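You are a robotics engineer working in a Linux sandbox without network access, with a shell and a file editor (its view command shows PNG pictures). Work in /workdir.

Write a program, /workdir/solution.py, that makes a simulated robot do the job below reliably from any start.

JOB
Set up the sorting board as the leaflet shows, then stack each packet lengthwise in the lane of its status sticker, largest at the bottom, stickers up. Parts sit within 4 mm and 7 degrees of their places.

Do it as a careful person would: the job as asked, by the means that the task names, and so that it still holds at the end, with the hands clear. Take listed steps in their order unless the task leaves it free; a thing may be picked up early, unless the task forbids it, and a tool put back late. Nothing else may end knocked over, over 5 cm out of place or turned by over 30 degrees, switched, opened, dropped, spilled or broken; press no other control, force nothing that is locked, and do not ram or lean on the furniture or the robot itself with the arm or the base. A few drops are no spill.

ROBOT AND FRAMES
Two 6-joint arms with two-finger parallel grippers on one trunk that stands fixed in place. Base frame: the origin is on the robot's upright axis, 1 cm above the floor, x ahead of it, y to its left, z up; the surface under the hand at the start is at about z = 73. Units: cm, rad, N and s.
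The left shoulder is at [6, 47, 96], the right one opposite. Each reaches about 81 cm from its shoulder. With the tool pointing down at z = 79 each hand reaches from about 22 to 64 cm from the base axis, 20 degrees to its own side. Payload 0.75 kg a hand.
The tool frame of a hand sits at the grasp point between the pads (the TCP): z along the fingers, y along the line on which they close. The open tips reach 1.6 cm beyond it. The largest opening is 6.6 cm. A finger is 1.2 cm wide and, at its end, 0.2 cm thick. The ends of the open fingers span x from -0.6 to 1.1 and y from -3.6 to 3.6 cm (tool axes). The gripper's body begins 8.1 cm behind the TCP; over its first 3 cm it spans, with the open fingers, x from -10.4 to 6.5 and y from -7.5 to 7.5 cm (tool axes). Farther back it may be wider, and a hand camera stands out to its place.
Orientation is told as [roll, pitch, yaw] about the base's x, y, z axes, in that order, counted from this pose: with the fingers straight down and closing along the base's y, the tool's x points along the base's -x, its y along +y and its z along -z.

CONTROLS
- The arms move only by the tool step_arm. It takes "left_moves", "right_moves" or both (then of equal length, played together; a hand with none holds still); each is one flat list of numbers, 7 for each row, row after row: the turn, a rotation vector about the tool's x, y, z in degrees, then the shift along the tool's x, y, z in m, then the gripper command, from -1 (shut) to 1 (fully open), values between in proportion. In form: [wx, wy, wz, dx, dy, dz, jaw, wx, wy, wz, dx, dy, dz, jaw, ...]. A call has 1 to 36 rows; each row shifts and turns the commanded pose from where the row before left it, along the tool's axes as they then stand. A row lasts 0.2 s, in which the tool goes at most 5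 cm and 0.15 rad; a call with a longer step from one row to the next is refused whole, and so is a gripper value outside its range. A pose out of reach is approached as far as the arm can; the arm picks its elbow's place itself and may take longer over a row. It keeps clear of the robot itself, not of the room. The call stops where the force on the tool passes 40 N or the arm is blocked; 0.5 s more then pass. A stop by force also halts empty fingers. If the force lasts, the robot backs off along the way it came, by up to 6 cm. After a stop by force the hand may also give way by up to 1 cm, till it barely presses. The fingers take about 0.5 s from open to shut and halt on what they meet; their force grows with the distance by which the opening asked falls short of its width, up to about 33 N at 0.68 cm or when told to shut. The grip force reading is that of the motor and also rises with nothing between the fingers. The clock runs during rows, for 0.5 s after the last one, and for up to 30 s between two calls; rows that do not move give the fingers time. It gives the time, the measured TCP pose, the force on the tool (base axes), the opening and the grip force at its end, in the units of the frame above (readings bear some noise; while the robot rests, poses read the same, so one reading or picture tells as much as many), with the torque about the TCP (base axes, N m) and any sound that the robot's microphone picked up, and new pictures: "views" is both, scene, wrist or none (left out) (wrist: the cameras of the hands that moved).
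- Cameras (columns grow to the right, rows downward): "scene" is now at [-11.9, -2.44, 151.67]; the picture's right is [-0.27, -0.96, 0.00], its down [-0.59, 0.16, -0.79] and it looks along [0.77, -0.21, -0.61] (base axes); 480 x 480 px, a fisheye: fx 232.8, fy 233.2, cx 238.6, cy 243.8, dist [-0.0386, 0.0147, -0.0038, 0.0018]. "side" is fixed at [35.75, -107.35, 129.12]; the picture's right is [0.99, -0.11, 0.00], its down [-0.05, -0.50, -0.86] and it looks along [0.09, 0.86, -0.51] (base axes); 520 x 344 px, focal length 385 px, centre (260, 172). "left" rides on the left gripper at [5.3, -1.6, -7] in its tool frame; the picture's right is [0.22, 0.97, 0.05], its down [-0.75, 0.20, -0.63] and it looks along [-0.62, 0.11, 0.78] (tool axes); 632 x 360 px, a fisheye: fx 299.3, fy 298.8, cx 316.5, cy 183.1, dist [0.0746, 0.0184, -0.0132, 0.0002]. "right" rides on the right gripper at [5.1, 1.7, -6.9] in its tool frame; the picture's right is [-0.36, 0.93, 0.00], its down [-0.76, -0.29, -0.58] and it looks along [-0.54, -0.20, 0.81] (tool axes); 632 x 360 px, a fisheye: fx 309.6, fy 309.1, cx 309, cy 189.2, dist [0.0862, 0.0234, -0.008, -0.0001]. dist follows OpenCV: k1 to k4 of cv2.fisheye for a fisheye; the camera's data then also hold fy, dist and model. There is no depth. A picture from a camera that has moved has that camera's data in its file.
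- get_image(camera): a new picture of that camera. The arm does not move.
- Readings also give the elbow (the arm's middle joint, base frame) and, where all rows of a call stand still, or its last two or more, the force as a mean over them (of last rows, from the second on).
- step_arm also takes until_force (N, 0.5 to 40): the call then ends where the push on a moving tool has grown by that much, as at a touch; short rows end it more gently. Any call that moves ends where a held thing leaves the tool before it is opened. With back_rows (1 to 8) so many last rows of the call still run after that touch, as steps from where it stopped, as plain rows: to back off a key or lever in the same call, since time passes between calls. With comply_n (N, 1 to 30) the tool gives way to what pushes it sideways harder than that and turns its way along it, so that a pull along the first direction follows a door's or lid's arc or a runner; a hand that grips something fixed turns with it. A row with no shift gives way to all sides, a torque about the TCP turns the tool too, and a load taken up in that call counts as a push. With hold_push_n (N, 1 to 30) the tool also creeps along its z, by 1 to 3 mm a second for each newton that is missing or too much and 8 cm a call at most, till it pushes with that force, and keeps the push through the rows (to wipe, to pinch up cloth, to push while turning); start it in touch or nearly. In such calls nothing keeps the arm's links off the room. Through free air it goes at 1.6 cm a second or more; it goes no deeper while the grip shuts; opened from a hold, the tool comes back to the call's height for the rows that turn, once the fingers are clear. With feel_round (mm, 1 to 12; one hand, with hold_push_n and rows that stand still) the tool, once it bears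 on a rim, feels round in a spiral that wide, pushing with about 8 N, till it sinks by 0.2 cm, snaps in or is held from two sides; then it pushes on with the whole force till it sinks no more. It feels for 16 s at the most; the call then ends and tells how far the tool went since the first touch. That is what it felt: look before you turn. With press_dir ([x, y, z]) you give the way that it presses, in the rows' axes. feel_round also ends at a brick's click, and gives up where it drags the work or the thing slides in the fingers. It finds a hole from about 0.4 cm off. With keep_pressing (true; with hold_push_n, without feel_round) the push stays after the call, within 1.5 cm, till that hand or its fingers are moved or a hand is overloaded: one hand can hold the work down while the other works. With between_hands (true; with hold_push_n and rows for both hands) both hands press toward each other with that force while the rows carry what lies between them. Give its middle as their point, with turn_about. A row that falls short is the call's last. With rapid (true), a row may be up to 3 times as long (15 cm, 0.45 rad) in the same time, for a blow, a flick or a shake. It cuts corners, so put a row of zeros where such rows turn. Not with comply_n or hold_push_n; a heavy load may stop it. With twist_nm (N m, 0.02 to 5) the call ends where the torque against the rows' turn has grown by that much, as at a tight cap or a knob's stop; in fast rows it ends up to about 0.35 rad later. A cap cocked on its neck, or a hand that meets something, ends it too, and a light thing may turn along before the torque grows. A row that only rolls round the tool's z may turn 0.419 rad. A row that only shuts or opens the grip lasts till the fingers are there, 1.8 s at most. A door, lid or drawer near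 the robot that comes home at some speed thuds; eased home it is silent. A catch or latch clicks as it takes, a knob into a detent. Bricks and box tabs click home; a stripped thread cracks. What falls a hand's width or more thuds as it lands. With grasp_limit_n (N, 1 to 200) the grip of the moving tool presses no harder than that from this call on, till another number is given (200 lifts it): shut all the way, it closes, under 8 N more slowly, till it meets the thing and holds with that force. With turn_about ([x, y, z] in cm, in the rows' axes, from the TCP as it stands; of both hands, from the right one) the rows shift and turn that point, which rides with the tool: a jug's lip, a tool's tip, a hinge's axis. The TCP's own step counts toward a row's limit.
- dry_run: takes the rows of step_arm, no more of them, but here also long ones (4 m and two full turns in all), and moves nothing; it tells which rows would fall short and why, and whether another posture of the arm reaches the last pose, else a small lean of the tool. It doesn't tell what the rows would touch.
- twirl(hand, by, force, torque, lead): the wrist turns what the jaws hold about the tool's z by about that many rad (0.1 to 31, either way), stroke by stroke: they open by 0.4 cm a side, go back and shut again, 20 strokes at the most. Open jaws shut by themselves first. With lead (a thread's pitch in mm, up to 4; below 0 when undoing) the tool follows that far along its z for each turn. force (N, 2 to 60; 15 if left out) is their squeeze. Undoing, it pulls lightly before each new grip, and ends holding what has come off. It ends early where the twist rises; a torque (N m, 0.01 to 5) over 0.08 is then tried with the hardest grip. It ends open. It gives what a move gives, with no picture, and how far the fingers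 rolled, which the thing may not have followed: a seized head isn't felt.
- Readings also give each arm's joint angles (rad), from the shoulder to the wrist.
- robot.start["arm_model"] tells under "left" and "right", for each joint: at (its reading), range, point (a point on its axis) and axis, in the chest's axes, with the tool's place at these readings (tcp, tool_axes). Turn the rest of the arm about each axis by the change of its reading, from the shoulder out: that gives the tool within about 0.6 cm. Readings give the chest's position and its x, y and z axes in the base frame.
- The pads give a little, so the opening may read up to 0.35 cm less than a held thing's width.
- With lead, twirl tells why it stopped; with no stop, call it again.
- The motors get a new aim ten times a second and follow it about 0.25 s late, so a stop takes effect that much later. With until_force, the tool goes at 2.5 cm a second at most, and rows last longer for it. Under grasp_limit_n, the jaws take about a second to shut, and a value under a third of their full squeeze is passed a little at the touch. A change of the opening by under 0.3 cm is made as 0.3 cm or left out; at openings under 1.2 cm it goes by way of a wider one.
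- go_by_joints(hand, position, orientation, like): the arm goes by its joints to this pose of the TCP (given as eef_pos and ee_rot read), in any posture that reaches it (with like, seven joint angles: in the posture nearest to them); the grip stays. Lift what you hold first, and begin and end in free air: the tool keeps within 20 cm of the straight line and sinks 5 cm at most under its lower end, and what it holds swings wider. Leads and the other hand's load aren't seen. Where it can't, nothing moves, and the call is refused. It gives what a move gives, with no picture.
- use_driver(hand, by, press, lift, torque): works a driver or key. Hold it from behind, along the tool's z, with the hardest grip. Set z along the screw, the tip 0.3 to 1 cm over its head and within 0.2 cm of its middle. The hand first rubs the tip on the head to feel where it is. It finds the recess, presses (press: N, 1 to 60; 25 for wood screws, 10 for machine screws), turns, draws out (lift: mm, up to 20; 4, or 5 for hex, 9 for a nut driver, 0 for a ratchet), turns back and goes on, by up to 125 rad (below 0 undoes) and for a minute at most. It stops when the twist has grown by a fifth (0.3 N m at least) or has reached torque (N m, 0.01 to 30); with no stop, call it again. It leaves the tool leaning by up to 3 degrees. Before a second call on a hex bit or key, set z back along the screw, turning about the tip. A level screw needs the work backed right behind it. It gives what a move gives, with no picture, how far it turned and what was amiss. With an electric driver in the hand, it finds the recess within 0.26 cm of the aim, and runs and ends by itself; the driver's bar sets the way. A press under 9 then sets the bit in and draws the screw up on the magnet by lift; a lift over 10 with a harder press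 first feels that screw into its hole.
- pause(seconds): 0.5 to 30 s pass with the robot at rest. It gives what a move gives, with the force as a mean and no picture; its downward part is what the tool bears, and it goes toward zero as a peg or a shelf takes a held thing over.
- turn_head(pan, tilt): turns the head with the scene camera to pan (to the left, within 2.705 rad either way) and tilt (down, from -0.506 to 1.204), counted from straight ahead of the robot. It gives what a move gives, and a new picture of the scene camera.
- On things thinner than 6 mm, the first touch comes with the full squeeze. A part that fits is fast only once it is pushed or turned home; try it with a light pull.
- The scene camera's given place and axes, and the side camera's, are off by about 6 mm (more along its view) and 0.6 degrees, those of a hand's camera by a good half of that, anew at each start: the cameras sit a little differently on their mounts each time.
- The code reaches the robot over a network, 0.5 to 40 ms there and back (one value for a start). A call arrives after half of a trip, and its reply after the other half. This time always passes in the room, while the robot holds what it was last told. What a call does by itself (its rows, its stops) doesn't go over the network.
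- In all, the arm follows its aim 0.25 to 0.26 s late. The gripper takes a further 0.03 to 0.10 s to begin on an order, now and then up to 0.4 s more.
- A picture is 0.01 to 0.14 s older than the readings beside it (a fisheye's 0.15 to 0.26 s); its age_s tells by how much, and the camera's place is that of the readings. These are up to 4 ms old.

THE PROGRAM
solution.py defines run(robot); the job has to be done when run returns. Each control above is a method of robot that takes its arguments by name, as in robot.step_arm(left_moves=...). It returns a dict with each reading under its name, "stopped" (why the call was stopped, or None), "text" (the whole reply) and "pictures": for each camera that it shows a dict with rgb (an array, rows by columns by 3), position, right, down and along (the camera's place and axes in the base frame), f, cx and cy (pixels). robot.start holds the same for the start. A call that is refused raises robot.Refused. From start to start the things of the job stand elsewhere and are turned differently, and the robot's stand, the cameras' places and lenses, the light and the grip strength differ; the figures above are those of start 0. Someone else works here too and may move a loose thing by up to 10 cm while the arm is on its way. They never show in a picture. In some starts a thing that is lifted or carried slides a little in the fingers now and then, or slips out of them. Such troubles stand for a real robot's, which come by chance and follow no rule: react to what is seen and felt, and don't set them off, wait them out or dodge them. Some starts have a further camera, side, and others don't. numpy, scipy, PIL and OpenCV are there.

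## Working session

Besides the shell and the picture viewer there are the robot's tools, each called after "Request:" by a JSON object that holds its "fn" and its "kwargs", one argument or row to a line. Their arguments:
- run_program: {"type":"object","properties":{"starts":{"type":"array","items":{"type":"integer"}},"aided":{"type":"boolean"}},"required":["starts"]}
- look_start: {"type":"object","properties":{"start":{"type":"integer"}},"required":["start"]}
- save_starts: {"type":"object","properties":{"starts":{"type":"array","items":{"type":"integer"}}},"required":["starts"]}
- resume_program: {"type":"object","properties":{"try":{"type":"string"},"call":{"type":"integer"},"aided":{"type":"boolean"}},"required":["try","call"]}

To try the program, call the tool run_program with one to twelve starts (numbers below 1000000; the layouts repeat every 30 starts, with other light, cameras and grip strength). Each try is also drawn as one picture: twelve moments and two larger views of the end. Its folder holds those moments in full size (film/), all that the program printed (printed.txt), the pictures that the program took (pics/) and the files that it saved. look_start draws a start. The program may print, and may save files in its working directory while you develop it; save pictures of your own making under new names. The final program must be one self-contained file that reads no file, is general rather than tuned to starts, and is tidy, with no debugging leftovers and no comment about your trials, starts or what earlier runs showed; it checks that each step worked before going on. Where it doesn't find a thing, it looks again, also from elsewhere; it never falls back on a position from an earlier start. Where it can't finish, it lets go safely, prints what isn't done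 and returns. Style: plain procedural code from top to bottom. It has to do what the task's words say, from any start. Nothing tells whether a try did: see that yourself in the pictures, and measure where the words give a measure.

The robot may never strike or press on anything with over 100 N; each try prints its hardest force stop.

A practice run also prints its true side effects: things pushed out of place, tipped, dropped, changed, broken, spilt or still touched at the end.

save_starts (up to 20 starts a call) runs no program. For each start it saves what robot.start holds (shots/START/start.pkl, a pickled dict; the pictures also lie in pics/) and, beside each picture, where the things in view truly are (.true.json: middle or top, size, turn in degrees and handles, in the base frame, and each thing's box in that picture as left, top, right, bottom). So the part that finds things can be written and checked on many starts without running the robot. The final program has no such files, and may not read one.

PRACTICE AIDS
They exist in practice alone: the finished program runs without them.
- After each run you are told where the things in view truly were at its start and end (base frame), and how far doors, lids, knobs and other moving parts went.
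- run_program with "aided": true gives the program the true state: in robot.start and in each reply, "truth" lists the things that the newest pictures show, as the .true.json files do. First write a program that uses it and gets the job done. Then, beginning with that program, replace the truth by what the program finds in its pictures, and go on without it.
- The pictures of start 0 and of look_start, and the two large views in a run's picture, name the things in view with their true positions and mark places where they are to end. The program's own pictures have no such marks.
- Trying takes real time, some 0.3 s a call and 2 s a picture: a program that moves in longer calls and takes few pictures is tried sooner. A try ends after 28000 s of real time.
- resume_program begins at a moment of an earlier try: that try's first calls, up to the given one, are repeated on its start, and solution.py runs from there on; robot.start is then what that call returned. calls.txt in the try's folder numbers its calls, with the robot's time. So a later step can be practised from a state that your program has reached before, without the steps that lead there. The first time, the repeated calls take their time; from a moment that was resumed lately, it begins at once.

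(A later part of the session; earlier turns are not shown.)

```bash
cd /workdir && cat src/50_* src/60_*
```

```text
# ---------------------------------------------------------------- looking and calibrating

SIGHT = np.array([-0.37, 0, 0.93])


def hand_view(world, arm):
    view = make_view(world["robot"].get_image(camera=arm["hand"])["pictures"][arm["hand"]])
    view.update(hand=arm["hand"], read=joints(world, arm) - arm["offsets"], opening=opening(world, arm),
                paint=paints(view["rgb"], arm["white"]))
    return locate_view(arm, view)


def locate_view(arm, view):
    view["T"], view["free"] = arm["camera"], np.ones_like(view["free"])
    blank_out(view, finger_pieces(view["opening"]), 3)
    view["T"] = chain(arm["hand"], view["read"] + arm["offsets"])[0] @ arm["camera"]
    return view


def head_view(world, pan, tilt):
    world["reading"] = world["robot"].turn_head(pan=pan, tilt=tilt)
    world["reading"] = world["robot"].pause(seconds=0.5)
    return make_view(world["robot"].get_image(camera="scene")["pictures"]["scene"])


def find_board(view):
    """Fits the board in a picture of the head: a bright floor between two dark rails."""
    x, y = np.meshgrid(np.arange(20, 95, 0.5), np.arange(-75, 75, 0.5), indexing="ij")
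    grey = np.log(sample(view["rgb"], project(view, np.stack([x, y, 0 * x + 75], -1))).min(-1) + 10)
    a, b = np.meshgrid(np.arange(-20, 20.1, 0.5), np.arange(-26, 26.1, 0.5), indexing="ij")
    guesses = []
    for yaw in np.arange(-21, 22, 3) * DEG:
        along, across = np.abs(a * np.cos(yaw) + b * np.sin(yaw)), np.abs(b * np.cos(yaw) - a * np.sin(yaw))
        floor, rails = (along < 6.5) & (across < 20), (np.abs(along - 9) < 1) & (across < 21)
        score = cv2.filter2D(grey, -1, floor / floor.sum() - rails / rails.sum())
        i = np.argmax(score)
        guesses.append((score.flat[i], pose((x.flat[i], y.flat[i], 74.5), turn(yaw * Z))))
    guesses.sort(key=lambda guess: -guess[0])
    modes = np.diag([0.8, 1.5, 0, 0, 0, 0.03, 0.035])[[0, 1, 5, 6]]
    fits = [fit_edges([view], BOARD_EDGES, T, 0.985, modes, BOARD_BOXES) for _, T in guesses[:3]]
    return max(fits, key=lambda fit: fit["support"])


def viewpoints(world, arm, targets, distances, count, lean):
    """Free tool poses in reach from which the hand's camera sees one of the targets past the fingers."""
    random, many = world["random"], 12 * count
    angles = random.uniform([-180, -lean, -0.7 * lean], [180, 0.5 * lean, 0.7 * lean], (many, 3))
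    axes = Rotation.from_euler("ZYX", angles, degrees=True).as_matrix() @ FINGERS_DOWN
    ahead = arm["camera"][:3, 3] + random.uniform(*distances, (many, 1)) * SIGHT
    poses = pose(random.choice(targets, many) - np.einsum("nij,nj->ni", axes, ahead), axes)
    poses = poses[reachable(arm, poses, 2)][:2 * count]
    boxes = obstacles(world) + arm_boxes(world, world["arms"][OTHER[arm["hand"]]])
    return poses[clearances(gripper_pieces(arm, WIDE), poses, boxes) > 3][:count]


def imagined_view(arm, T):
    return {**arm["lens"], "T": T @ arm["camera"]}


def in_order(world, arm, poses):
    """The poses as a short tour."""
    here, left, tour = joints(world, arm), list(poses), []
    while left:
        tour.append(left.pop(np.argmin(np.abs(solve(arm["hand"], np.array(left)) - here) @ [2, 1, 1, 1, 1, 1])))
        here = solve(arm["hand"], tour[-1])
    return tour


def fit_board_in_view(world, view, shift, angle, others=()):
    """Fits the board as if the hand, and not the board, were off by about that much."""
    board = world["board"]
    modes = modes_about(view["T"][:3, 3] + 5 * Z, board[:3, 3], np.diag([shift] * 3 + [angle] * 3))
    return fit_edges([view], BOARD_EDGES, board, world["scale"], modes, BOARD_BOXES, others)


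def sighting(view, fit, floor):
    """A fit, kept as a pose relative to the camera with a weight for its errors."""
    spread = np.linalg.inv(fit["information"][:6, :6] / 4 + 1e-3 * np.eye(6))
    noise = modes_about(view["T"][:3, 3], fit["T"][:3, 3], np.diag(floor))
    axes = np.kron(np.eye(2), view["T"][:3, :3])
    return {"hand": view["hand"], "read": view["read"], "seen": inverse(view["T"]) @ fit["T"], "scale": fit["scale"],
            "weight": np.linalg.cholesky(np.linalg.inv(spread + noise.T @ noise)).T @ axes}


def calibrate(world):
    """Solves for the board's pose and scale, the joints' offsets and the cameras' mounts."""
    spread = np.r_[2, 2, 1, 0.04, 0.03, ([0.012] * 3 + [0.06] * 3 + [0.4] * 3 + [0.005] * 3) * 2]
    first, first_scale = world["first_board"]

    def unpack(mix):
        x = mix * spread
        arms = {hand: (y[:6], twisted(world["arms"][hand]["mounted"], y[6:])) for hand, y in zip(HANDS, (x[5:17], x[17:]))}
        return twisted(first, np.r_[x[:3], 0, 0, x[3]]), first_scale + x[4], arms

    def errors(mix):
        board, scale, arms = unpack(mix)
        out = []
        for s in world["sightings"]:
            offsets, camera = arms[s["hand"]]
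            expected = inverse(camera)
            if s["read"] is not None:
                expected = expected @ inverse(chain(s["hand"], s["read"] + offsets)[0]) @ board
                expected[:3, 3] *= s["scale"] / scale
            out.append(s["weight"] @ twist_between(s["seen"], expected))
        return np.array(out)

    mix = world["calibration"]
    for limit in (30, 8, 3, 3, 3):
        error = errors(mix)
        weight = np.repeat(1 / (1 + (error ** 2).sum(1) / limit ** 2), 6)
        rate = np.array([(errors(mix + 1e-4 * e) - error).ravel() / 1e-4 for e in np.eye(len(mix))])
        mix = mix - np.linalg.solve((rate * weight) @ rate.T + np.eye(len(mix)), (rate * weight) @ error.ravel() + mix)
    world["calibration"] = mix
    world["board"], world["scale"], arms = unpack(mix)
    for hand in HANDS:
        world["arms"][hand]["offsets"], world["arms"][hand]["camera"] = arms[hand]
    return np.linalg.norm(errors(mix), axis=1)


def sight_fingers(world, arm, views):
    """Measures the camera's place in the hand on the open fingers, in the mean of some pictures."""
    mean = {**views[0], "T": arm["camera"], "read": None, "free": np.ones_like(views[0]["free"]),
            "rgb": np.mean([v["rgb"] for v in views], 0, np.float32)}
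    fit = fit_edges([mean], finger_edges(WIDE), pose(), 1, 0.4 * np.eye(6)[:3])
    if fit["support"] > 0.6:
        world["sightings"] = [s for s in world["sightings"] if s["hand"] != arm["hand"] or s["read"] is not None]
        world["sightings"].append(sighting(mean, fit, [0.01] * 3 + [0.001] * 3))
        calibrate(world)
    arm["lens"].update(T=arm["camera"], free=np.ones_like(mean["free"]))
    blank_out(arm["lens"], finger_pieces(WIDE), 6)


def calibrate_arm(world, arm):
    """Looks at the board from postures that differ as much as they can. Gives the views."""
    targets = apply(world["board"], [(-2, y, 0) for y in range(-15, 16, 3)])
    poses = viewpoints(world, arm, targets, (21, 34), 250, 45)
    postures = solve(arm["hand"], poses) * [2.5, 1, 1, 1.5, 1.5, 0.6]
    nearest = np.linalg.norm(postures - np.median(postures, 0), axis=1)
    index, nearest, views, good = nearest.argmin(), np.full(len(poses), np.inf), [], 0
    for _ in range(16):
        travel(world, arm, poses[index])
        views.append(hand_view(world, arm))
        if good < 2:
            sight_fingers(world, arm, views)
        view = locate_view(arm, views[-1])
        fit = fit_board_in_view(world, view, *((0.4, 0.02) if good > 2 else (0.9, 0.055)))
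        if fit["support"] > 0.55 and fit["count"] > 150:
            world["sightings"].append(sighting(view, fit, [0.02] * 3 + [0.001] * 3))
            misfit = calibrate(world)
            good = sum(m < 5 for m, s in zip(misfit, world["sightings"]) if s["hand"] == arm["hand"]) - 1
        if good >= 9:
            break
        nearest = np.minimum(nearest, np.linalg.norm(postures - postures[index], axis=1))
        index = nearest.argmax()
    sight_fingers(world, arm, views)
    return views if good >= 5 else []


def balance_white(world, arm, views):
    """Takes the board's floor for white, and reads the views' paints anew."""
    floor = apply(world["board"], [(x, y, 0) for x in range(-6, 7, 2) for y in range(-18, 17, 2)])
    seen = [sample(view["rgb"], project(view, floor))[in_sight(view, project(view, floor))] for view in views]
    arm["white"] = np.median(np.concatenate(seen), 0)
    for view in views:
        view["paint"] = paints(view["rgb"], arm["white"])


def survey(world, arm, spots, times, most):
    """Takes pictures until the hand's camera has seen each spot that many times."""
    poses, sees = viewpoints(world, arm, spots, (27, 40), 300, 30), []
    for T in poses:
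        view = imagined_view(arm, T)
        ray = view["T"][:3, 3] - spots
        sees.append(in_sight(view, project(view, spots), 10) & (unit(ray)[:, 2] > 0.6))
    wanted, chosen, fresh = np.full(len(spots), float(times)), [], np.ones(len(poses))
    while len(poses) and len(chosen) < most and (np.dot(sees, wanted) * fresh).max() > 0.01 * len(spots):
        index = np.argmax(np.dot(sees, wanted ** 2) * fresh)
        chosen.append(poses[index])
        wanted = np.maximum(wanted - sees[index], 0)
        fresh *= np.linalg.norm((poses - poses[index])[:, :3] @ arm["camera"][:, 3], axis=1) > 7
    views = []
    for T in in_order(world, arm, chosen):
        travel(world, arm, T)
        views.append(hand_view(world, arm))
    return views


def survey_table(world):
    spots = apply(world["board"], [(x, y, 2) for x in range(-30, 25, 3) for y in range(-57, 58, 3)
                                   if abs(y) > 20 or x < 10])
    views = []
    for hand, arm in world["arms"].items():
        park(world, world["arms"][OTHER[hand]])
        views += survey(world, arm, spots[spots[:, 1] * SIDE[hand] > -2], 4, 12)
    return views


def get_bearings(world):
    """Finds the board and calibrates both arms on it. Gives the views, or none if that failed."""
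    for arm in world["arms"].values():
        park(world, arm)
    for pan, tilt in ((0, 0.9), (0.3, 0.8), (-0.3, 1.0)):
        fit = find_board(head_view(world, pan, tilt))
        if fit["support"] > 0.4:
            break
    else:
        return []
    world["board"], world["scale"] = world["first_board"] = fit["T"], fit["scale"]
    world["leaflet"], views = placed(LEAFLET_BOXES, leaflet_behind(fit["T"] @ pose(-2.5 * X)), 1.3), []
    for arm in sorted(world["arms"].values(), key=lambda arm: -SIDE[arm["hand"]] * fit["T"][1, 3]):
        taken = [locate_view(arm, view) for view in calibrate_arm(world, arm)]
        if not taken:
            return []
        balance_white(world, arm, taken)
        views += taken
        park(world, arm)
    return [locate_view(world["arms"][view["hand"]], view) for view in views]


def make_world(robot):
    world = {"robot": robot, "reading": robot.start, "board": pose((55, 0, 75)), "scale": 1.0, "parts": make_parts(),
             "leaflet": [], "racks": [], "table": None, "order": None, "surveyed": False, "sightings": [],
             "calibration": np.zeros(29), "random": np.random.default_rng(1)}
    world["arms"] = {hand: make_arm(world, hand) for hand in HANDS}
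    return world


# ---------------------------------------------------------------- finding parts

CELL = 0.5


def paints(rgb, white):
    """The paint of each pixel, by its hue: an index into COLOURS, PLAIN or BROWN."""
    r, g, b = np.moveaxis(np.log(cv2.GaussianBlur(rgb, (0, 0), 0.8) * (white.mean() / white) + 8), -1, 0)
    hue, depth = np.arctan2(b - g, r - g) / DEG, np.hypot(r - g, b - g)
    out = np.full(hue.shape, PLAIN, np.uint8)
    for paint, low, high, least in ((BROWN, -85, -38, 0.17), (0, -100, -73.5, 0.52), (1, 110, 175, 0.3),
                                    (2, -170, -115, 0.28), (3, -32, 25, 0.35)):
        out[(hue > low) & (hue < high) & (depth > least)] = paint
    return out


def gather_evidence(views, low, high):
    """For each cell of a block of space: the share of views that show each paint there, and the
    strength and doubled direction of the level edges on which the views agree."""
    x, y, levels = (np.arange(a, b, CELL) for a, b in zip(low, high))
    floor = np.stack(np.meshgrid(x, y, [0.0], indexing="ij"), -1)[:, :, 0]
    fine = (3 * len(y), 3 * len(x))
    votes = np.zeros((len(levels), len(x), len(y), 8), np.float32)
    relief = np.zeros((len(levels),) + fine[::-1], np.float32)
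    for view in views:
        grey = np.log(view["rgb"].mean(2, np.float32) + 15)
        detail = np.tanh((cv2.GaussianBlur(grey, (0, 0), 0.8) - cv2.GaussianBlur(grey, (0, 0), 2.5)) / 0.05)
        for i, z in enumerate(levels):
            ray = view["T"][:3, 3] - floor - z * Z
            pixels = project(view, floor + z * Z).astype(np.float32)
            weight = np.float32(in_sight(view, pixels) * np.clip(unit(ray)[..., 2] - 0.45, 0, 0.35))
            votes[i] += np.eye(8, dtype=np.float32)[cv2.remap(view["paint"], pixels, None, 0)] * weight[..., None]
            relief[i] += (cv2.remap(detail, cv2.resize(pixels, fine), None, cv2.INTER_LINEAR)
                          * cv2.resize(cv2.erode(weight, None), fine))
    for i in range(len(levels)):
        total = votes[i].sum(-1) + 0.1
        votes[i] /= total[..., None]
        dx, dy = np.gradient(cv2.GaussianBlur(relief[i] / cv2.resize(total + 0.3, fine), (0, 0), 0.7))
        tensor = cv2.GaussianBlur(np.dstack([dy * dy - dx * dx, -2 * dx * dy, dx * dx + dy * dy]), (0, 0), 1.5)
        votes[i, ..., 6:] = (tensor[..., :2] / (tensor[..., 2:] + 0.08 ** 2))[1::3, 1::3]
    return {"low": np.array(low), "cells": np.ascontiguousarray(votes.transpose(1, 2, 0, 3))}


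def likeness(evidence, part, axes, places):
    """How well the evidence agrees with the part in each of many poses."""
    cells, edges, skin = evidence["cells"], part["edges"][::len(part["edges"]) // 70], part["skin"]

    def cells_of(rows):
        spots = np.tensordot(axes, rows[:, :3] * evidence["scale"], (2, 1)) + (places - evidence["low"])[..., None]
        return 8 * np.ravel_multi_index(np.moveaxis((spots / CELL + 0.5).astype(int), 1, 0), cells.shape[:3], "clip")

    index, (u, v) = cells_of(edges), np.moveaxis(np.tensordot(axes[:, :2], edges[:, 3:6], (2, 1)), 1, 0)
    score = (cells.take(index + 6) * (u * u - v * v) + cells.take(index + 7) * 2 * u * v).mean(1)
    if not part["colour"]:
        return score
    upward = np.maximum(axes[:, 2] @ skin[:, 3:6].T, part["kind"] == "sign")
    weight = skin[:, 7] * np.maximum(upward + 0.4 * (skin[:, 7] > 0), 0)
    agreement = (cells.take(cells_of(skin) + skin[:, 6].astype(int)) * weight).sum(1)
    return 0.6 * score + agreement / np.maximum(weight, 0).sum(1)


def resting(world, part, axes):
    """How high the part's origin lies above its lowest corner, for one or many orientations."""
    points = np.concatenate([corners(box) for box in part["boxes"]]) * world["scale"]
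    return -(axes[..., 2, :] @ points.T).min(-1)


def guess_poses(world, evidence, part, rests, rough):
    """Likely poses, best first: on the table, or (rough) also tilted and on top of other things."""
    random, cells, count = np.random.default_rng(2), evidence["cells"], 3000 if part["colour"] else 20000
    skin = part["skin"]
    rows = skin[(skin[:, 7] > 0) & (skin[:, 6] != PLAIN)] if part["colour"] else part["edges"]
    floor = table_height(world) + RACK_PLATE * (part["kind"] == "sign") / 2
    axes = Rotation.from_euler("z", random.uniform(-np.pi, np.pi, count)).as_matrix() @ random.choice(rests, count)
    tilts = random.normal(size=(count, 3)) * [0.25, 0.25, 0] * rough * (random.random((count, 1)) < 0.6)
    axes = Rotation.from_rotvec(tilts).as_matrix() @ axes
    upward = axes[:, 2] @ rows[:, 3:6].T * (part["kind"] == "packet")
    anchor = rows[(upward + 0.3 * random.random(upward.shape)).argmax(1)]
    lever = np.einsum("nij,nj->ni", axes, anchor[:, :3] * world["scale"])
    channel = anchor[:, 6].astype(int) if part["colour"] else np.full(count, 6)
    places = np.zeros((count, 3))
    for c in np.unique(channel):
        chance = (evidence["open"] * (cells[..., c] if c < 6 else np.linalg.norm(cells[..., 6:], axis=-1)) ** 4).ravel()
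        picks = np.searchsorted(np.cumsum(chance, dtype=float)[:-1], random.random((channel == c).sum()) * chance.sum())
        places[channel == c] = evidence["low"] + CELL * np.transpose(np.unravel_index(picks, cells.shape[:3]))
    places -= lever
    for stride, keep in ((1.0, 60), (0.7, 40), (0.5, 30), (0.3, 20), (0.2, 20), (0, 12)):
        lowest = floor + resting(world, part, axes)
        places[:, 2] = np.maximum(places[:, 2], lowest) if rough else lowest
        score = likeness(evidence, part, axes, places)
        best, left = [], np.argsort(-score)[:2000]
        while len(best) < keep and len(left):
            best.append(left[0])
            apart = (np.linalg.norm(places[left] - places[left[0]], axis=1)
                     + np.linalg.norm(axes[left] - axes[left[0]], axis=1) @ [0, part["kind"] == "packet", 2])
            left = left[apart > 1.5]
        if not stride:
            return [(score[i], pose(places[i], axes[i])) for i in best]
        noise = random.normal(size=(len(best), 40, 6)) * stride * [1, 1, rough, 0.15 * rough, 0.15 * rough, 0.15]
        noise[:, 0] = 0
        places = np.repeat(places[best], 40, 0) + noise[..., :3].reshape(-1, 3)
        axes = Rotation.from_rotvec(noise[..., 3:].reshape(-1, 3)).as_matrix() @ np.repeat(axes[best], 40, 0)


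def paint_match(world, views, part, T, others):
    """The share of the part's visible skin that shows the right paint."""
    skin, right, seen = part["skin"][part["skin"][:, 7] > 0], 0, 1e-6
    points = apply(T, skin[:, :3] * world["scale"])
    for view in views:
        pixels, eye = project(view, points), view["T"][:3, 3]
        facing = (unit(eye - points) * (skin[:, 3:6] @ T[:3, :3].T)).sum(1)
        weight = skin[:, 7] * np.maximum(facing - 0.1, 0) * in_sight(view, pixels) * ~hidden(eye, points, others)
        right += weight @ (sample(view["paint"], pixels, cv2.INTER_NEAREST) == skin[:, 6])
        seen += weight.sum()
    return right / seen


def best_views(world, views, part, T, others, count=6):
    def worth(view):
        _, points, _, _, _ = edges_in_view(view, part["edges"][::5], T, world["scale"], part["opaque"], others)
        return len(points) / np.linalg.norm(view["T"][:3, 3] - T[:3, 3]) ** 1.5

    return sorted(views, key=worth, reverse=True)[:count]


def screens(world, part, T):
    """The opaque boxes that may hide some of a part in this pose."""
    boxes = placed(BOARD_BOXES[1:], world["board"], world["scale"])
    for other in world["parts"]:
        if other is not part and other["T"] is not None:
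            boxes += placed(other["opaque"], other["T"], world["scale"])
    near = gaps(apply(T, CORNERS * 2 * part["size"])[None], boxes)[0] < 12
    return [box for box, keep in zip(boxes, near) if keep]


def fit_part(world, views, part, T, modes):
    """Fits a part's edges about a pose; "score" tells how well its edges and its paints agree."""
    others = screens(world, part, T)
    views = best_views(world, views, part, T, others)
    fit = fit_edges(views, part["edges"], T, world["scale"], modes, part["opaque"], others)
    fit["paint"] = paint_match(world, views, part, fit["T"], others) if part["colour"] else 0.85
    fit["score"] = fit["support"] * fit["paint"] * (fit["count"] > 25)
    return fit


def is_vacant(world, part, T):
    core = apply(T, (CORNERS + Z / 2) * part["size"] * world["scale"])
    return gaps(core[None], kit_boxes(world, part)).min() > -0.9


def mark_open(world, evidence):
    """Notes which cells lie off all the things that are known."""
    shape = evidence["cells"].shape[:3]
    evidence.update(scale=world["scale"], open=np.ones(shape, bool))
    for box in kit_boxes(world):
        span = (corners((box[0], box[1] + 1.2)) - evidence["low"]) / CELL
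        window = tuple(slice(*np.clip([int(a), int(b) + 2], 0, n)) for a, b, n in zip(span.min(0), span.max(0), shape))
        spots = evidence["low"] + CELL * np.moveaxis(np.mgrid[window], 0, -1)
        evidence["open"][window] &= (np.abs(apply(inverse(box[0]), spots)) > box[1] / 2 + [0.6, 0.6, 0.3]).any(-1)


def find_part(world, views, evidence, part, fallen=False):
    """The best fit of a part in the evidence, or None."""
    mark_open(world, evidence)
    guesses = guess_poses(world, evidence, part, part["rests"] if fallen else part["rests"][:1], fallen)
    guesses = [guess for guess in guesses if is_vacant(world, part, guess[1])]
    tilt = 0.06 if fallen else 0.004
    fits = [{**fit_part(world, views, part, T, np.diag([0.3, 0.3, 0.2, tilt, tilt, 0.06])), "likeness": score}
            for score, T in guesses[:4] if score > max(0.25, 0.75 * guesses[0][0])]
    return max(fits, key=lambda fit: fit["score"], default=None)
```

```bash
cd /workdir && cat src/62_* src/64_* src/66_* src/70_* src/72_*
```

```text
# ---------------------------------------------------------------- the leaflet
# Its frame lies in the middle of its lower edge, with x up the sheet and z out of it. The plan
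# is its dark picture of the finished board from above.

LEAFLET_SIZE, LEAFLET_LEAN = (28.3, 39.8), 30 * DEG
PLAN_MIDDLE, PLAN_SIZE, PLAN_LANES = np.array([6.0, -14.3, 0]), (3.95, 8.55), (2.95, 0.95, -1.05, -3.05)
LEAFLET_BOXES = [block(0, LEAFLET_SIZE[0], -LEAFLET_SIZE[1] / 2, LEAFLET_SIZE[1] / 2, -12, 0.2)]


def leaflet_edges():
    sheet = np.concatenate(outline(LEAFLET_SIZE[0] / 2, -LEAFLET_SIZE[1] / 2, LEAFLET_SIZE[1] / 2, 0, 1))[::3]
    plan = np.concatenate(outline(PLAN_SIZE[0] / 2, -PLAN_SIZE[1] / 2, PLAN_SIZE[1] / 2, 0, -1))
    sheet[:, 0] += LEAFLET_SIZE[0] / 2
    plan[:, :3] += PLAN_MIDDLE
    return np.r_[sheet, plan]


def leaflet_behind(board):
    return board @ pose((12, 0, 0.5 - PLATE), turn((LEAFLET_LEAN - np.pi / 2) * Y))


def read_plan(view, sheet):
    """Looks for the plan near a plane. Gives its place in that plane and the lanes' colours, or None."""
    spots = np.stack(np.meshgrid(np.arange(-2, 14, 0.1), np.arange(-32, 4, 0.1), [0], indexing="ij"), -1)[:, :, 0]
    pixels = project(view, apply(sheet, spots))
    shown = in_sight(view, pixels).astype(np.float32)
    grey = np.log(sample(view["rgb"], pixels).mean(-1) + 15)
    inner, outer = [(round(10 * PLAN_SIZE[1]) + rim, round(10 * PLAN_SIZE[0]) + rim) for rim in (0, 12)]
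    darkness = (cv2.blur(grey, outer) - cv2.blur(grey, inner)) * (cv2.blur(shown, outer) > 0.99)
    middle = spots[np.unravel_index(darkness.argmax(), darkness.shape)]
    patch = np.array([(x, y, 0) for x in np.linspace(-0.9, 0, 7) for y in np.linspace(-0.45, 0.45, 9)])
    seen = sample(view["paint"], project(view, apply(sheet, [middle + y * Y + patch for y in PLAN_LANES])), 0)
    shares = (seen[..., None] == np.arange(len(COLOURS))).mean(1) + 0.3 * (seen == BROWN).mean(1)[:, None] * [1, 0, 0, 0]
    if darkness.max() > 0.15 and shares.max(1).min() > 0.1 and len(set(shares.argmax(1))) == len(COLOURS):
        return middle, tuple(COLOURS[i] for i in shares.argmax(1))
    return None


def read_leaflet(world, views):
    """Reads the order of the lanes and fits the leaflet's pose. Tells whether two views or more agreed."""
    sheet = leaflet_behind(world["board"])
    facing = [(unit(view["T"][:3, 3] - apply(sheet, PLAN_MIDDLE)) @ sheet[:3, 2], view) for view in views]
    views = [view for cosine, view in sorted(facing, key=lambda pair: -pair[0]) if cosine > 0.45]
    readings = [reading for reading in (read_plan(view, sheet) for view in views) if reading]
    orders = [order for _, order in readings]
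    order = max(orders, key=orders.count, default=None)
    if orders.count(order) < max(2, 0.7 * len(orders)):
        return False
    guess = sheet @ pose(np.median([middle - PLAN_MIDDLE for middle, _ in readings[:3]], 0) * Y)
    fit = fit_edges(views[:10], leaflet_edges(), guess, 1.0, np.diag([1.2, 1.0, 0.1, 0, 0.01, 0.07, 0.025]))
    world["order"] = order
    if fit["support"] > 0.5:
        world["leaflet"] = placed(LEAFLET_BOXES, fit["T"], fit["scale"])
    return True


# ---------------------------------------------------------------- taking stock

RACK_BOXES = [block(-3, 3, -6.5, 6.5, -RACK_PLATE, 0), block(-1.9, 1.9, -4.6, 4.6, 0, 1.0)]
HALF_TURN = pose(axes=turn(np.pi * Z))
LYING_STILL = np.diag([0.2, 0.2, 0.06, 0.005, 0.005, 0.03])


def table_evidence(world, views):
    middle, height = world["board"][:3, 3], table_height(world)
    return gather_evidence(views, (middle[0] - 35, middle[1] - 58, height), (middle[0] + 28, middle[1] + 58, height + 6.7))


def take_stock(world):
    """Calibrates, reads the leaflet and finds the parts. Tells whether the work can begin."""
    views = get_bearings(world)
    if not views:
        return False
    views += survey_table(world)
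    if not read_leaflet(world, views):
        return False
    evidence = table_evidence(world, views)
    for part in world["parts"]:
        fit = find_part(world, views, evidence, part)
        if fit and fit["score"] > 0.25:
            part["T"] = fit["T"]
    world["surveyed"] = True
    note_table(world)
    assign_seats(world)
    return True


def note_table(world):
    """The table spans at least the things that stand on it, and each sign stands on a rack."""
    feet = np.concatenate([corners(box) for box in kit_boxes(world) if box is not world["leaflet"][0]])
    world["table"] = cv2.convexHull(feet[:, :2].astype(np.float32))
    for part in world["parts"]:
        if part["kind"] == "sign" and part["T"] is not None and part["T"][2, 2] > 0.9:
            world["racks"] += placed(RACK_BOXES, part["T"], world["scale"])


def assign_seats(world):
    """Gives each part its pose on the board and its step: dividers, signs, then packets by size."""
    scale, lengthwise, stacks = world["scale"], turn(-np.pi / 2 * Z), dict.fromkeys(COLOURS, 0.0)
    dividers = [part for part in world["parts"] if part["kind"] == "divider"]
    for part, y in zip(sorted(dividers, key=lambda part: 0 if part["T"] is None else -part["T"][1, 3]), SLOTS):
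        part.update(seat=pose(scale * y * Y, lengthwise), step=0)
    for colour, y in zip(world["order"], LANES):
        for part in [part for part in world["parts"] if part["colour"] == colour]:
            if part["kind"] == "sign":
                part.update(seat=pose(scale * (POCKET_X * X + y * Y)), step=1)
            else:
                part.update(seat=pose(scale * (y * Y + stacks[colour] * Z), lengthwise),
                            step=2 + list(PACKETS).index(part["name"].split()[0]))
                stacks[colour] += part["size"][2]


def ways_round(part, T):
    """Signs and dividers may sit either way round."""
    return [T] if part["kind"] == "packet" else [T, T @ HALF_TURN]


def misfit(world, part, T, goal):
    """How far the part's middle is from where it is to be, and by what angle it is turned."""
    middle = pose(part["size"][2] * world["scale"] / 2 * Z)
    twists = [twist_between(way @ middle, T @ middle) for way in ways_round(part, goal)]
    return np.linalg.norm(twists[0][:3]), min(np.linalg.norm(twist[3:]) for twist in twists)


def is_seated(world, part, distance=0.3, angle=5.5 * DEG):
    return part["T"] is not None and np.less(misfit(world, part, part["T"], world["board"] @ part["seat"]),
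                                             (distance, angle)).all()


# ---------------------------------------------------------------- keeping track of the parts

GOOD_FIT = 0.25


def make_way(world, arm):
    park(world, world["arms"][OTHER[arm["hand"]]])


def go_to_see(world, arm, part, T):
    """Brings a free hand's camera to where it measures the part in this pose best. Tells whether it could."""
    other = world["arms"][OTHER[arm["hand"]]]
    boxes = screens(world, part, T) + placed(gripper_boxes(other, opening(world, other)), tool(world, other), 1)

    def worth(place):
        view = imagined_view(arm, place)
        _, points, _, normal, _ = edges_in_view(view, part["edges"][::2], T, world["scale"], part["opaque"], boxes)
        motion = np.einsum("nmk,nk->nm", flow(view, points, T[:3, 3], np.diag([0.1] * 3 + [0.02] * 3 + [0])), normal)
        broadside = abs(unit(view["T"][:3, 3] - T[:3, 3]) @ T[:3, 0])
        return np.linalg.slogdet(motion.T @ motion + np.eye(7))[1] + 20 * min(broadside, 0.6)

    poses = viewpoints(world, arm, T[None, :3, 3], (18, 42), 100, 55)
    arm["jaw"] = WIDE
    return len(poses) > 0 and travel(world, arm, max(poses, key=worth))


def confirm(world, views, part, modes=LYING_STILL):
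    """Measures a part about the pose where it is thought to be. Tells whether it is there."""
    fit = fit_part(world, views, part, part["T"], modes)
    if fit["score"] > GOOD_FIT:
        part["T"] = fit["T"]
    return fit["score"] > GOOD_FIT


def search_near(world, part, place):
    """Looks for a part around a place."""
    arm = world["arms"]["left" if place[1] > 0 else "right"]
    make_way(world, arm)
    height, arm["jaw"] = table_height(world), WIDE
    spots = np.array([(place[0] + x, place[1] + y, height + 2) for x in range(-14, 15, 4) for y in range(-14, 15, 4)])
    world["surveyed"] = False
    views = survey(world, arm, spots, 4, 6)
    world["surveyed"], part["T"] = True, None
    evidence = gather_evidence(views, (place[0] - 22, place[1] - 22, height), (place[0] + 22, place[1] + 22, height + 15))
    fits = filter(None, [find_part(world, views, evidence, part, fallen) for fallen in (False, True)])
    fit = max(fits, key=lambda fit: fit["score"], default=None)
    if fit and fit["score"] > GOOD_FIT:
        part["T"] = fit["T"]


# ---------------------------------------------------------------- planning grasps
# A hold is one arm's grasp of a part at one place: "grasp" is the tool's pose in the part's frame,
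# "tool" its pose in the room (rolled off the grasp where reach demands it), "cost" its risk.

HOVER, REGRASP_COST = 6.0, 2.5


def list_grasps(world, part, T):
    """The pinches on the side of the part that is uppermost in this pose: poses, widths and costs."""
    inward = max((X, Y, Z, -X, -Y, -Z), key=lambda axis: -T[2, :3] @ axis)
    grasps = []
    for (B, size), closing in zip(placed([part["boxes"][0], part["boxes"][-1]], pose(), world["scale"]), (X, Z)):
        if inward @ closing:
            continue
        along, thickness = np.cross(closing, inward), abs(size @ inward)
        span = abs(size @ along) / 2 - 1.0
        depths = [d for d in (1.0, 1.5, 2.0) if d < thickness - 0.9]
        if part["kind"] == "divider" and closing[2]:
            depths = [0.8]
        for lean, offset, depth, flip in itertools.product(np.arange(-60, 61, 7.5) * DEG, np.linspace(-span, span, 9),
                                                           depths or [thickness - 0.06], (1, -1)):
            ahead = np.cos(lean) * inward + np.sin(lean) * along
            axes = np.array([flip * (np.cos(lean) * along - np.sin(lean) * inward), flip * closing, ahead]).T
            tip = B[:3, 3] + offset * along + (depth - thickness / 2) * inward
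            cost = 0.03 * offset ** 2 + 0.3 * (offset / span) ** 2 + 0.6 * (2 - depth) ** 2 + 0.7 * lean ** 2
            grasps.append((pose(tip - axes @ TIP, axes), size @ closing, cost))
    return [np.array(column) for column in zip(*grasps)]


def jaw_gap(width, roll=0.0):
    """The least opening with which the fingers pass down or up beside a part."""
    return min(width + (0.7 if width > 1 else 1.2) + 2.2 * abs(roll), WIDE)


def pose_costs(arm, tools, widths, boxes, roll=0.0):
    """The risk of working at each tool pose: infinite out of reach or without room."""
    costs = np.full(len(tools), np.inf)
    usable = reachable(arm, tools, 0.5) & (tools[:, 2, 2] < -0.45)
    usable[usable] = reachable(arm, shifted(tools[usable], HOVER * Z))
    for width in np.unique(widths[usable]):
        some = usable & (widths == width)
        room = clearances(gripper_pieces(arm, jaw_gap(width, roll)), tools[some], boxes)
        costs[some] = np.where(room > -0.15, 3 * np.exp(-room / 0.3) + 0.5 * np.exp(-room), np.inf)
        costs[some] += 0.2 * sum(~reachable(arm, tools[some], spare) for spare in (1.2, 2, 3))
    return costs


def list_holds(world, part, T, grasps, taking):
    """For each arm and grasp, the best hold for taking the part from a pose or for leaving it there."""
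    poses, widths, own_costs = grasps
    boxes, holds = obstacles(world, part), {}
    usual = {"packet": 9, "sign": 15, "divider": 12}[part["kind"]] * DEG * (1 if taking else 0.6)
    rolls = np.array([0, 0.5, -0.5, 1, -1, 1.5, -1.5, 2, -2, 2.5, -2.5]) * usual
    for arm in world["arms"].values():
        body = np.array([corners(box) for box in body_boxes(arm)])
        best = np.where(clearances(body, poses, placed(part["boxes"], pose(), world["scale"])) > 0.8, np.inf, -1)
        for roll in rolls if taking or part["kind"] == "packet" else rolls[:1]:
            index = np.flatnonzero(best > (roll / usual) ** 2 + 0.5)
            if taking:
                level = unit(np.cross(Z, (T @ poses[index])[:, :3, 1]))
                tilt = Rotation.from_rotvec(roll * level).as_matrix()
                tools = pose((T @ poses[index] @ pose(PINCH))[:, :3, 3], tilt @ (T @ poses[index])[:, :3, :3]) @ pose(-PINCH)
            else:
                edge = np.sign(roll) * part["size"][0] * world["scale"] / 2 * X
                tools = T @ about(edge, turn(roll * Y)) @ poses[index]
            costs = pose_costs(arm, tools, widths[index], boxes, roll) + (roll / usual) ** 2 + 0.5 * bool(roll)
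            for i, tool_pose, cost in zip(index, tools, costs):
                if cost < best[i]:
                    best[i] = cost
                    holds[arm["hand"], i] = {"hand": arm["hand"], "grasp": poses[i], "width": widths[i], "roll": roll,
                                             "tool": tool_pose, "cost": cost + own_costs[i] / 2}
    return holds


# ---------------------------------------------------------------- planning moves
# A move takes a part with one hold ("take") and leaves it with another ("leave") in a pose "T",
# which lies "depth" deep in a slot or pocket.

DEPTHS = {"packet": 0.0, "sign": POCKET_TOP, "divider": RAIL_TOP}


def cheapest(options):
    return min(options, key=lambda option: option["cost"], default=None)


def list_stops(world, part):
    """Poses in which a part can wait for another grasp, and their costs: empty pockets or free table."""
    boxes, scale = kit_boxes(world, part) + world["racks"], world["scale"]
    if part["kind"] == "sign":
        stops = np.array([way for y in LANES
                          for way in ways_round(part, world["board"] @ pose(scale * (POCKET_X * X + y * Y)))])
        free = clearances(corners(block(-0.5, 0.5, -3, 3, 2.5, 6))[None], stops, boxes) > 0.2
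        return stops[free], np.zeros(free.sum())
    x, y, across, along = cv2.boundingRect(world["table"])
    spots = [(a, b, table_height(world)) for a in range(x, x + across, 3) for b in range(y, y + along, 3)
             if cv2.pointPolygonTest(world["table"], (a, b), True) > 4]
    stops = pose(np.array(spots)[:, None], turns(Z, np.arange(0, 360, 15) * DEG)).reshape(-1, 4, 4)
    room = clearances(((CORNERS + Z / 2) * (part["size"] * scale + 2 * X))[None], stops, boxes)
    return stops[room > 0.8], 2 * np.exp(-room[room > 0.8])


def leg_costs(world, holds, stops, boxes):
    """For each stop and hold: the cost of the hold and of its grasp at that stop (without boxes, by reach alone)."""
    costs = np.full((len(stops), len(holds) + 1), np.inf)
    for i, hold in enumerate(holds):
        arm, tools = world["arms"][hold["hand"]], stops @ hold["grasp"]
        costs[:, i] = hold["cost"] + pose_costs(arm, tools, np.full(len(tools), hold["width"]), boxes)
    return costs


def varied(holds):
    """The cheapest hold for each arm and orientation."""
    kinds = {}
    for hold in sorted(holds, key=lambda hold: hold["cost"]):
        kinds.setdefault((hold["hand"], *hold["grasp"][:3, :3].round(2).ravel()), hold)
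    return list(kinds.values())


def relay_move(world, part, takes, leaves):
    """The best move to a stop from which one of the last holds can take the part, or else nearer to that."""
    (stops, own_costs), takes, leaves = list_stops(world, part), varied(takes), varied(leaves)
    goal = world["board"] @ part["seat"]
    for boxes, keep in (([], 80), (obstacles(world, part), 1)):
        first = leg_costs(world, takes, stops, boxes)
        farther = 12 + np.abs(stops[:, 1, 3] - goal[1, 3]) / 8 - stops[:, :3, 1] @ goal[:3, 1]
        costs = own_costs + first.min(1) + np.minimum(leg_costs(world, leaves, stops, boxes).min(1), farther)
        best = np.argsort(costs)[:keep]
        if not np.isfinite(costs).any():
            return None
        stops, own_costs = stops[best], own_costs[best]
    take = takes[first[best[0]].argmin()]
    return {"take": take, "leave": {**take, "tool": stops[0] @ take["grasp"], "roll": 0.0}, "T": stops[0],
            "depth": POCKET_TOP * world["scale"] * (part["kind"] == "sign"), "last": False,
            "cost": costs[best[0]] + REGRASP_COST}


def best_move(world, part, grasps, takes):
    """The cheapest way toward the part's seat that begins with one of these holds."""
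    goals, moves = ways_round(part, world["board"] @ part["seat"]), []
    for goal in goals:
        moves += [{"take": takes[key], "leave": leave, "T": goal, "depth": DEPTHS[part["kind"]] * world["scale"],
                   "last": True, "cost": takes[key]["cost"] + leave["cost"]}
                  for key, leave in list_holds(world, part, goal, grasps, False).items() if key in takes]
    if takes and (not moves or cheapest(moves)["cost"] > cheapest(takes.values())["cost"] + REGRASP_COST):
        upright = list_grasps(world, part, goals[0])
        leaves = [hold for goal in goals for hold in list_holds(world, part, goal, upright, False).values()]
        moves += filter(None, [relay_move(world, part, takes.values(), leaves)])
    return cheapest(moves)


def plan_move(world, part):
    grasps = list_grasps(world, part, part["T"])
    return best_move(world, part, grasps, list_holds(world, part, part["T"], grasps, True))


def present_grasp(arm):
    return inverse(arm["grip"])[None], np.array([arm["width"]]), np.zeros(1)


def plan_carry(world, arm):
    """Like plan_move, for a part that is in the hand."""
    take = {"hand": arm["hand"], "grasp": inverse(arm["grip"]), "width": arm["width"], "cost": 0.0}
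    return best_move(world, arm["held"], present_grasp(arm), {(arm["hand"], 0): take})
```

```bash
cd /workdir && cat src/80_* src/90_*; cat lib.py ed.py o.sh show.py
```

```text
# ---------------------------------------------------------------- taking and leaving parts

GRIP_FORCE = {"packet": 12, "sign": 200, "divider": 200}


def roomiest_gap(world, arm, part, hold):
    """The opening that leaves the fingers most room between the part and its neighbours."""
    boxes, width = obstacles(world, part), hold["width"]
    return max(np.linspace(jaw_gap(width, hold["roll"]), jaw_gap(width + 1.6, hold["roll"]), 5),
               key=lambda gap: min(clearances(finger_pieces(gap), hold["tool"][None], boxes)[0], (gap - width) / 2))


def is_holding(world, arm):
    return -min(0.5, arm["width"] - 0.06) < opening(world, arm) - arm["width"] < 0.5


def rise(world, arm, height):
    """Straight up, slowly at first."""
    here = tool(world, arm)
    first = shifted(here, min(height, 2.0) * Z)
    path = straight(arm, here, first, 0.5) + (straight(arm, first, shifted(here, height * Z), 1.2) if height > 2 else [])
    return follow(world, arm, path)


def squared_grip(seen, grasp):
    """The part's pose in the tool once the closing fingers have centred and squared it."""
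    slip = pose(-PINCH) @ seen @ grasp @ pose(PINCH)
    return pose(PINCH + slip[:3, 3] * [1, 0, 1], turn(turn_of(slip) * Y)) @ pose(-PINCH) @ inverse(grasp)


def take(world, part, hold):
    """Picks a part up, measuring it again on the way. Tells whether it is in the hand."""
    arm, relative = world["arms"][hold["hand"]], inverse(part["T"]) @ hold["tool"]
    gap, tips = roomiest_gap(world, arm, part, hold), TIP + np.outer([1, -1], Y) * max(hold["width"] / 2, 2)
    top = max(corners(box)[:, 2].max() for box in placed(part["boxes"], part["T"], world["scale"]))
    above = top - apply(hold["tool"], finger_pieces(gap))[..., 2].min() + 0.6
    make_way(world, arm)
    arm["jaw"] = WIDE
    if not travel(world, arm, shifted(hold["tool"], HOVER * Z)):
        return False
    for height, tolerance in ((above, [0.12, 0.12, 0.3]), (0, [0.2, 0.2, 0.25])):
        if not confirm(world, [hand_view(world, arm)], part):
            rise(world, arm, 4)
            search_near(world, part, part["T"][:3, 3])
            return False
        goal, arm["jaw"] = shifted(part["T"] @ relative, height * Z), gap
        if not (glide(world, arm, goal, 0.7) and settle(world, arm, goal, tips, tolerance, 3)):
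            rise(world, arm, HOVER)
            return False
    seen = inverse(tool(world, arm)) @ part["T"]
    set_jaws(world, arm, 0, grasp_limit_n=GRIP_FORCE[part["kind"]])
    arm["width"] = hold["width"]
    if not is_holding(world, arm):
        set_jaws(world, arm, gap)
        rise(world, arm, HOVER)
        return False
    arm.update(held=part, grip=squared_grip(seen, hold["grasp"]))
    part["T"] = None
    rise(world, arm, HOVER)
    return True


def watched_view(world, watcher):
    """A picture by one hand in which the other hand's gripper is blanked out."""
    view, holder = hand_view(world, watcher), world["arms"][OTHER[watcher["hand"]]]
    blank_out(view, apply(tool(world, holder), gripper_pieces(holder, opening(world, holder))), 1)
    return view


def measure_grip(world, arm, watcher):
    """Measures how the part lies in the hand. Tells whether it was seen there."""
    if not is_holding(world, arm):
        return False
    views, here = [hand_view(world, arm)] + ([watched_view(world, watcher)] if watcher else []), tool(world, arm)
    thin, guess = arm["width"] < 1, here @ arm["grip"]
    for slide, swing in ((0.12, 0.03), (0.6, 0.15)):
        twists = np.diag([slide, 0.04, slide, 0.08 if thin else 0.02, swing, 0.02 if thin else 0.008])
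        modes = modes_about(apply(here, PINCH), guess[:3, 3], twists @ np.kron(np.eye(2), here[:3, :3].T))
        fit = fit_part(world, views, arm["held"], guess, modes)
        if fit["score"] > GOOD_FIT:
            arm["grip"] = inverse(here) @ fit["T"]
            return True
    return False


def leaving_hold(world, arm, part, T):
    return list_holds(world, part, T, present_grasp(arm), False).get((arm["hand"], 0))


def lower(world, arm, move, watcher):
    """Lowers the held part from above into its place. Gives the hold there, or None if it did not get in."""
    part, depth = arm["held"], move["depth"]
    for height, tolerance in ((depth + 1.1, [0.15, 0.15, 0.4]), (depth + 0.25, [0.06, 0.08, 0.2])):
        hold = measure_grip(world, arm, watcher) and leaving_hold(world, arm, part, move["T"])
        if not hold:
            return None
        goal = shifted(hold["tool"], height * Z)
        feet = apply(arm["grip"], (CORNERS[::2] + Z / 2) * np.maximum(part["size"], 4))
        if not (glide(world, arm, goal, 0.7) and settle(world, arm, goal, feet, tolerance)):
            return None
    if depth:
        glide(world, arm, shifted(hold["tool"], -0.1 * Z), 0.3, False)
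        if not measure_grip(world, arm, watcher):
            return None
        ends = apply(inverse(move["T"]) @ tool(world, arm) @ arm["grip"], np.outer([0.5, -0.5], Y) * part["size"])
        if np.abs(ends[:, 0]).max() > 0.45 or ends[:, 2].max() > depth - 0.8:
            return None
    return hold


def let_go(world, arm, hold):
    part = arm["held"]
    part["T"] = tool(world, arm) @ arm["grip"]
    set_jaws(world, arm, roomiest_gap(world, arm, part, hold))
    arm["held"] = None
    rise(world, arm, HOVER)


def carry(world, arm, move):
    """Brings the held part to its place and checks it there."""
    part, other = arm["held"], world["arms"][OTHER[arm["hand"]]]
    for _ in range(6):
        travel(world, arm, shifted(move["leave"]["tool"], HOVER * Z))
        if not is_holding(world, arm):
            break
        watcher = other if arm["width"] < 1 and go_to_see(world, other, part, shifted(move["T"], 3 * Z)) else None
        hold = lower(world, arm, move, watcher)
        if hold:
            let_go(world, arm, hold)
            part["T"] = move["T"]
            set_jaws(world, arm, WIDE)
            if not confirm(world, [hand_view(world, arm)] + ([watched_view(world, watcher)] if watcher else []), part):
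                search_near(world, part, move["T"][:3, 3])
            return
        if not is_holding(world, arm):
            break
        rise(world, arm, 4)
        move = plan_carry(world, arm) or move
    arm["held"] = None
    search_near(world, part, tool(world, arm)[:3, 3])


# ---------------------------------------------------------------- the job

def work(world):
    while True:
        waiting = [part for part in world["parts"] if not is_seated(world, part) and part["tries"] < 6
                   and part["T"] is not None]
        if not waiting:
            return
        part = min(waiting, key=lambda part: (part["step"], -abs((world["board"] @ part["seat"])[1, 3])))
        move = plan_move(world, part)
        part["tries"] += 1
        if move and take(world, part, move["take"]):
            carry(world, world["arms"][move["take"]["hand"]], move)


def run(robot):
    world = make_world(robot)
    if take_stock(world):
        work(world)
    for arm in world["arms"].values():
        park(world, arm)
    for part in world["parts"]:
        if part["seat"] is None or not is_seated(world, part, 0.4, 7 * DEG):
            print("Not done:", part["name"])
import glob as _g
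for _f in sorted(_g.glob('/workdir/src/[0-9]*.py')): exec(compile(open(_f).read(),_f,'exec'))
from dev import truth,start,save,grid
import pickle,json,glob,time
np.set_printoptions(precision=3,suppress=True,linewidth=170)
def draw(view,items,s=2,flip=True,gamma=0.7,label=None):
    im=(255*(view['rgb']/255)**gamma).astype(np.uint8); im[view['free']==0]//=np.array([1,2,2],np.uint8)
    im=cv2.resize(im,None,fx=s,fy=s,interpolation=cv2.INTER_CUBIC)
    for px,col in items:
        for u in (px+.5)*s-.5:
            u=np.round(u).astype(int)
            if 0<=u[0]<im.shape[1] and 0<=u[1]<im.shape[0]: im[u[1]:u[1]+1+(s>1),u[0]:u[0]+1+(s>1)]=col
    im=np.ascontiguousarray(im[::-1,::-1]) if flip else im
    if label: cv2.putText(im,label,(5,18),0,0.55,(255,255,0),2)
    return im
def plane(view,T,x0,x1,y0,y1,res,scale=1):
    a,b=np.meshgrid(np.arange(x1,x0,-res),np.arange(y1,y0,-res),indexing='ij')
    px=project(view,apply(T,np.stack([a,b,a*0],-1)*scale))
    return sample(view['rgb'],px,cv2.INTER_CUBIC),in_sight(view,px)
def log(s):
    return pickle.load(open(sorted(glob.glob(f'/workdir/runs/*_start{s}/log.pkl'))[-1],'rb'))
def prep(s):
    L=log(s); w=L['w']; V=L['views']+L['cal']
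    g=apply(w['board'],np.stack(np.meshgrid(np.linspace(-6,6,8),np.linspace(-18,16,20),[0]),-1).reshape(-1,3))
    for h in HANDS:
        c=np.median([np.median(sample(v['rgb'],project(v,g))[in_sight(v,project(v,g))],0) for v in L['cal'] if v['hand']==h],0)
        w['arms'][h]['white']=c
        for v in V+L['leaf']:
            if v['hand']==h: v['paint']=paints(v['rgb'],c)
    return L,w,V
def fits(run):
    f=open(glob.glob(f'/workdir/runs/{run}/fits.pkl')[0],'rb'); out=[]
    while True:
        try: out.append(pickle.load(f))
        except Exception: return out
def unpack(r):
    V=[{**v,**{k:cv2.imdecode(v[k],-1) for k in('rgb','free','paint')}} for v in r['views']]
    w={'board':r['board'],'scale':r['scale'],'parts':make_parts(),'leaflet':[],'racks':[]}
    for p,T in zip(w['parts'],r['poses']): p['T']=T
    return w,V,[p for p in w['parts'] if p['name']==r['name']][0]
def overlay(w,v,p,Ts,label,size=(420,300),zoom=None):
    px=[edges_in_view(v,p['edges'],T,w['scale'],p['opaque'],screens(w,p,T))[2] for T in Ts]
    a=project(v,apply(Ts[-1],p['edges'][:,:3]*w['scale'])); a=np.clip(a,0,[631,359]); c=(a.min(0)+a.max(0))/2; z=zoom or min(4,*(np.array(size)/(np.ptp(a,axis=0)+30)))
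    M=np.array([[-z,0,size[0]/2+z*c[0]],[0,-z,size[1]/2+z*c[1]]]); im=(255*(v['rgb']/255)**.7).astype(np.uint8); im[v['free']==0]//=np.array([1,2,2],np.uint8)
    im=cv2.warpAffine(im,M,size,flags=cv2.INTER_CUBIC)
    for q,col in zip(px[::-1],[(255,0,255),(0,255,255)]):
        for u in np.round(q@M[:,:2].T+M[:,2]).astype(int):
            if 0<=u[0]<size[0] and 0<=u[1]<size[1]: im[u[1]:u[1]+2,u[0]:u[0]+2]=col
    cv2.putText(im,label,(4,16),0,0.5,(255,255,0),2); return im
def stream(f):
    f=open(f,'rb'); out=[]
    while True:
        try: out.append(pickle.load(f))
        except Exception: return out
def sub(f,a,b):
    f='/workdir/'+(f if '.' in f else __import__('glob').glob('src/%s_*.py'%f,root_dir='/workdir')[0]); s=open(f).read(); assert s.count(a)==1,(f,a,s.count(a)); open(f,'w').write(s.replace(a,b))
def put(f,name,text):
    """replace a top-level def"""
    import re
    f='/workdir/'+__import__('glob').glob('src/%s_*.py'%f,root_dir='/workdir')[0]; s=open(f).read()
    m=re.search(r'^def %s\(.*?\n\n\n'%name,s+'\n\n',re.S|re.M); assert m,name
    open(f,'w').write(s[:m.start()]+(text.strip('\n')+'\n\n\n' if text else '')+s[m.end():])
# compact log: o.sh RUN [from] [to]
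sed -n "${2:-1},${3:-\$}p" runs/$1/o.txt | grep -v -E "> (take|carry|lower)|set_jaws [a-z]+ [1-9]|let_go|carry =|take = True|lower = [lr]|^$|calls 0" | sed 's/ packet//; s/ = True//; s/calls 1 //; s/ 0.70//; s/  */ /g; s/\[ /[/g' | cut -d'#' -f2- | cut -c1-150
from lib import *
import sys
F=fits(sys.argv[1]); ims=[]
for n in map(int,sys.argv[2:]):
    r=F[n]; w,V,p=unpack(r)
    for v in V: ims.append(overlay(w,v,p,[r['fit']['T']],'%d %s s%.2f p%.2f'%(n,p['name'],r['fit']['support'],r['fit']['paint'])))
save('v/a.png',grid(ims,3))
```

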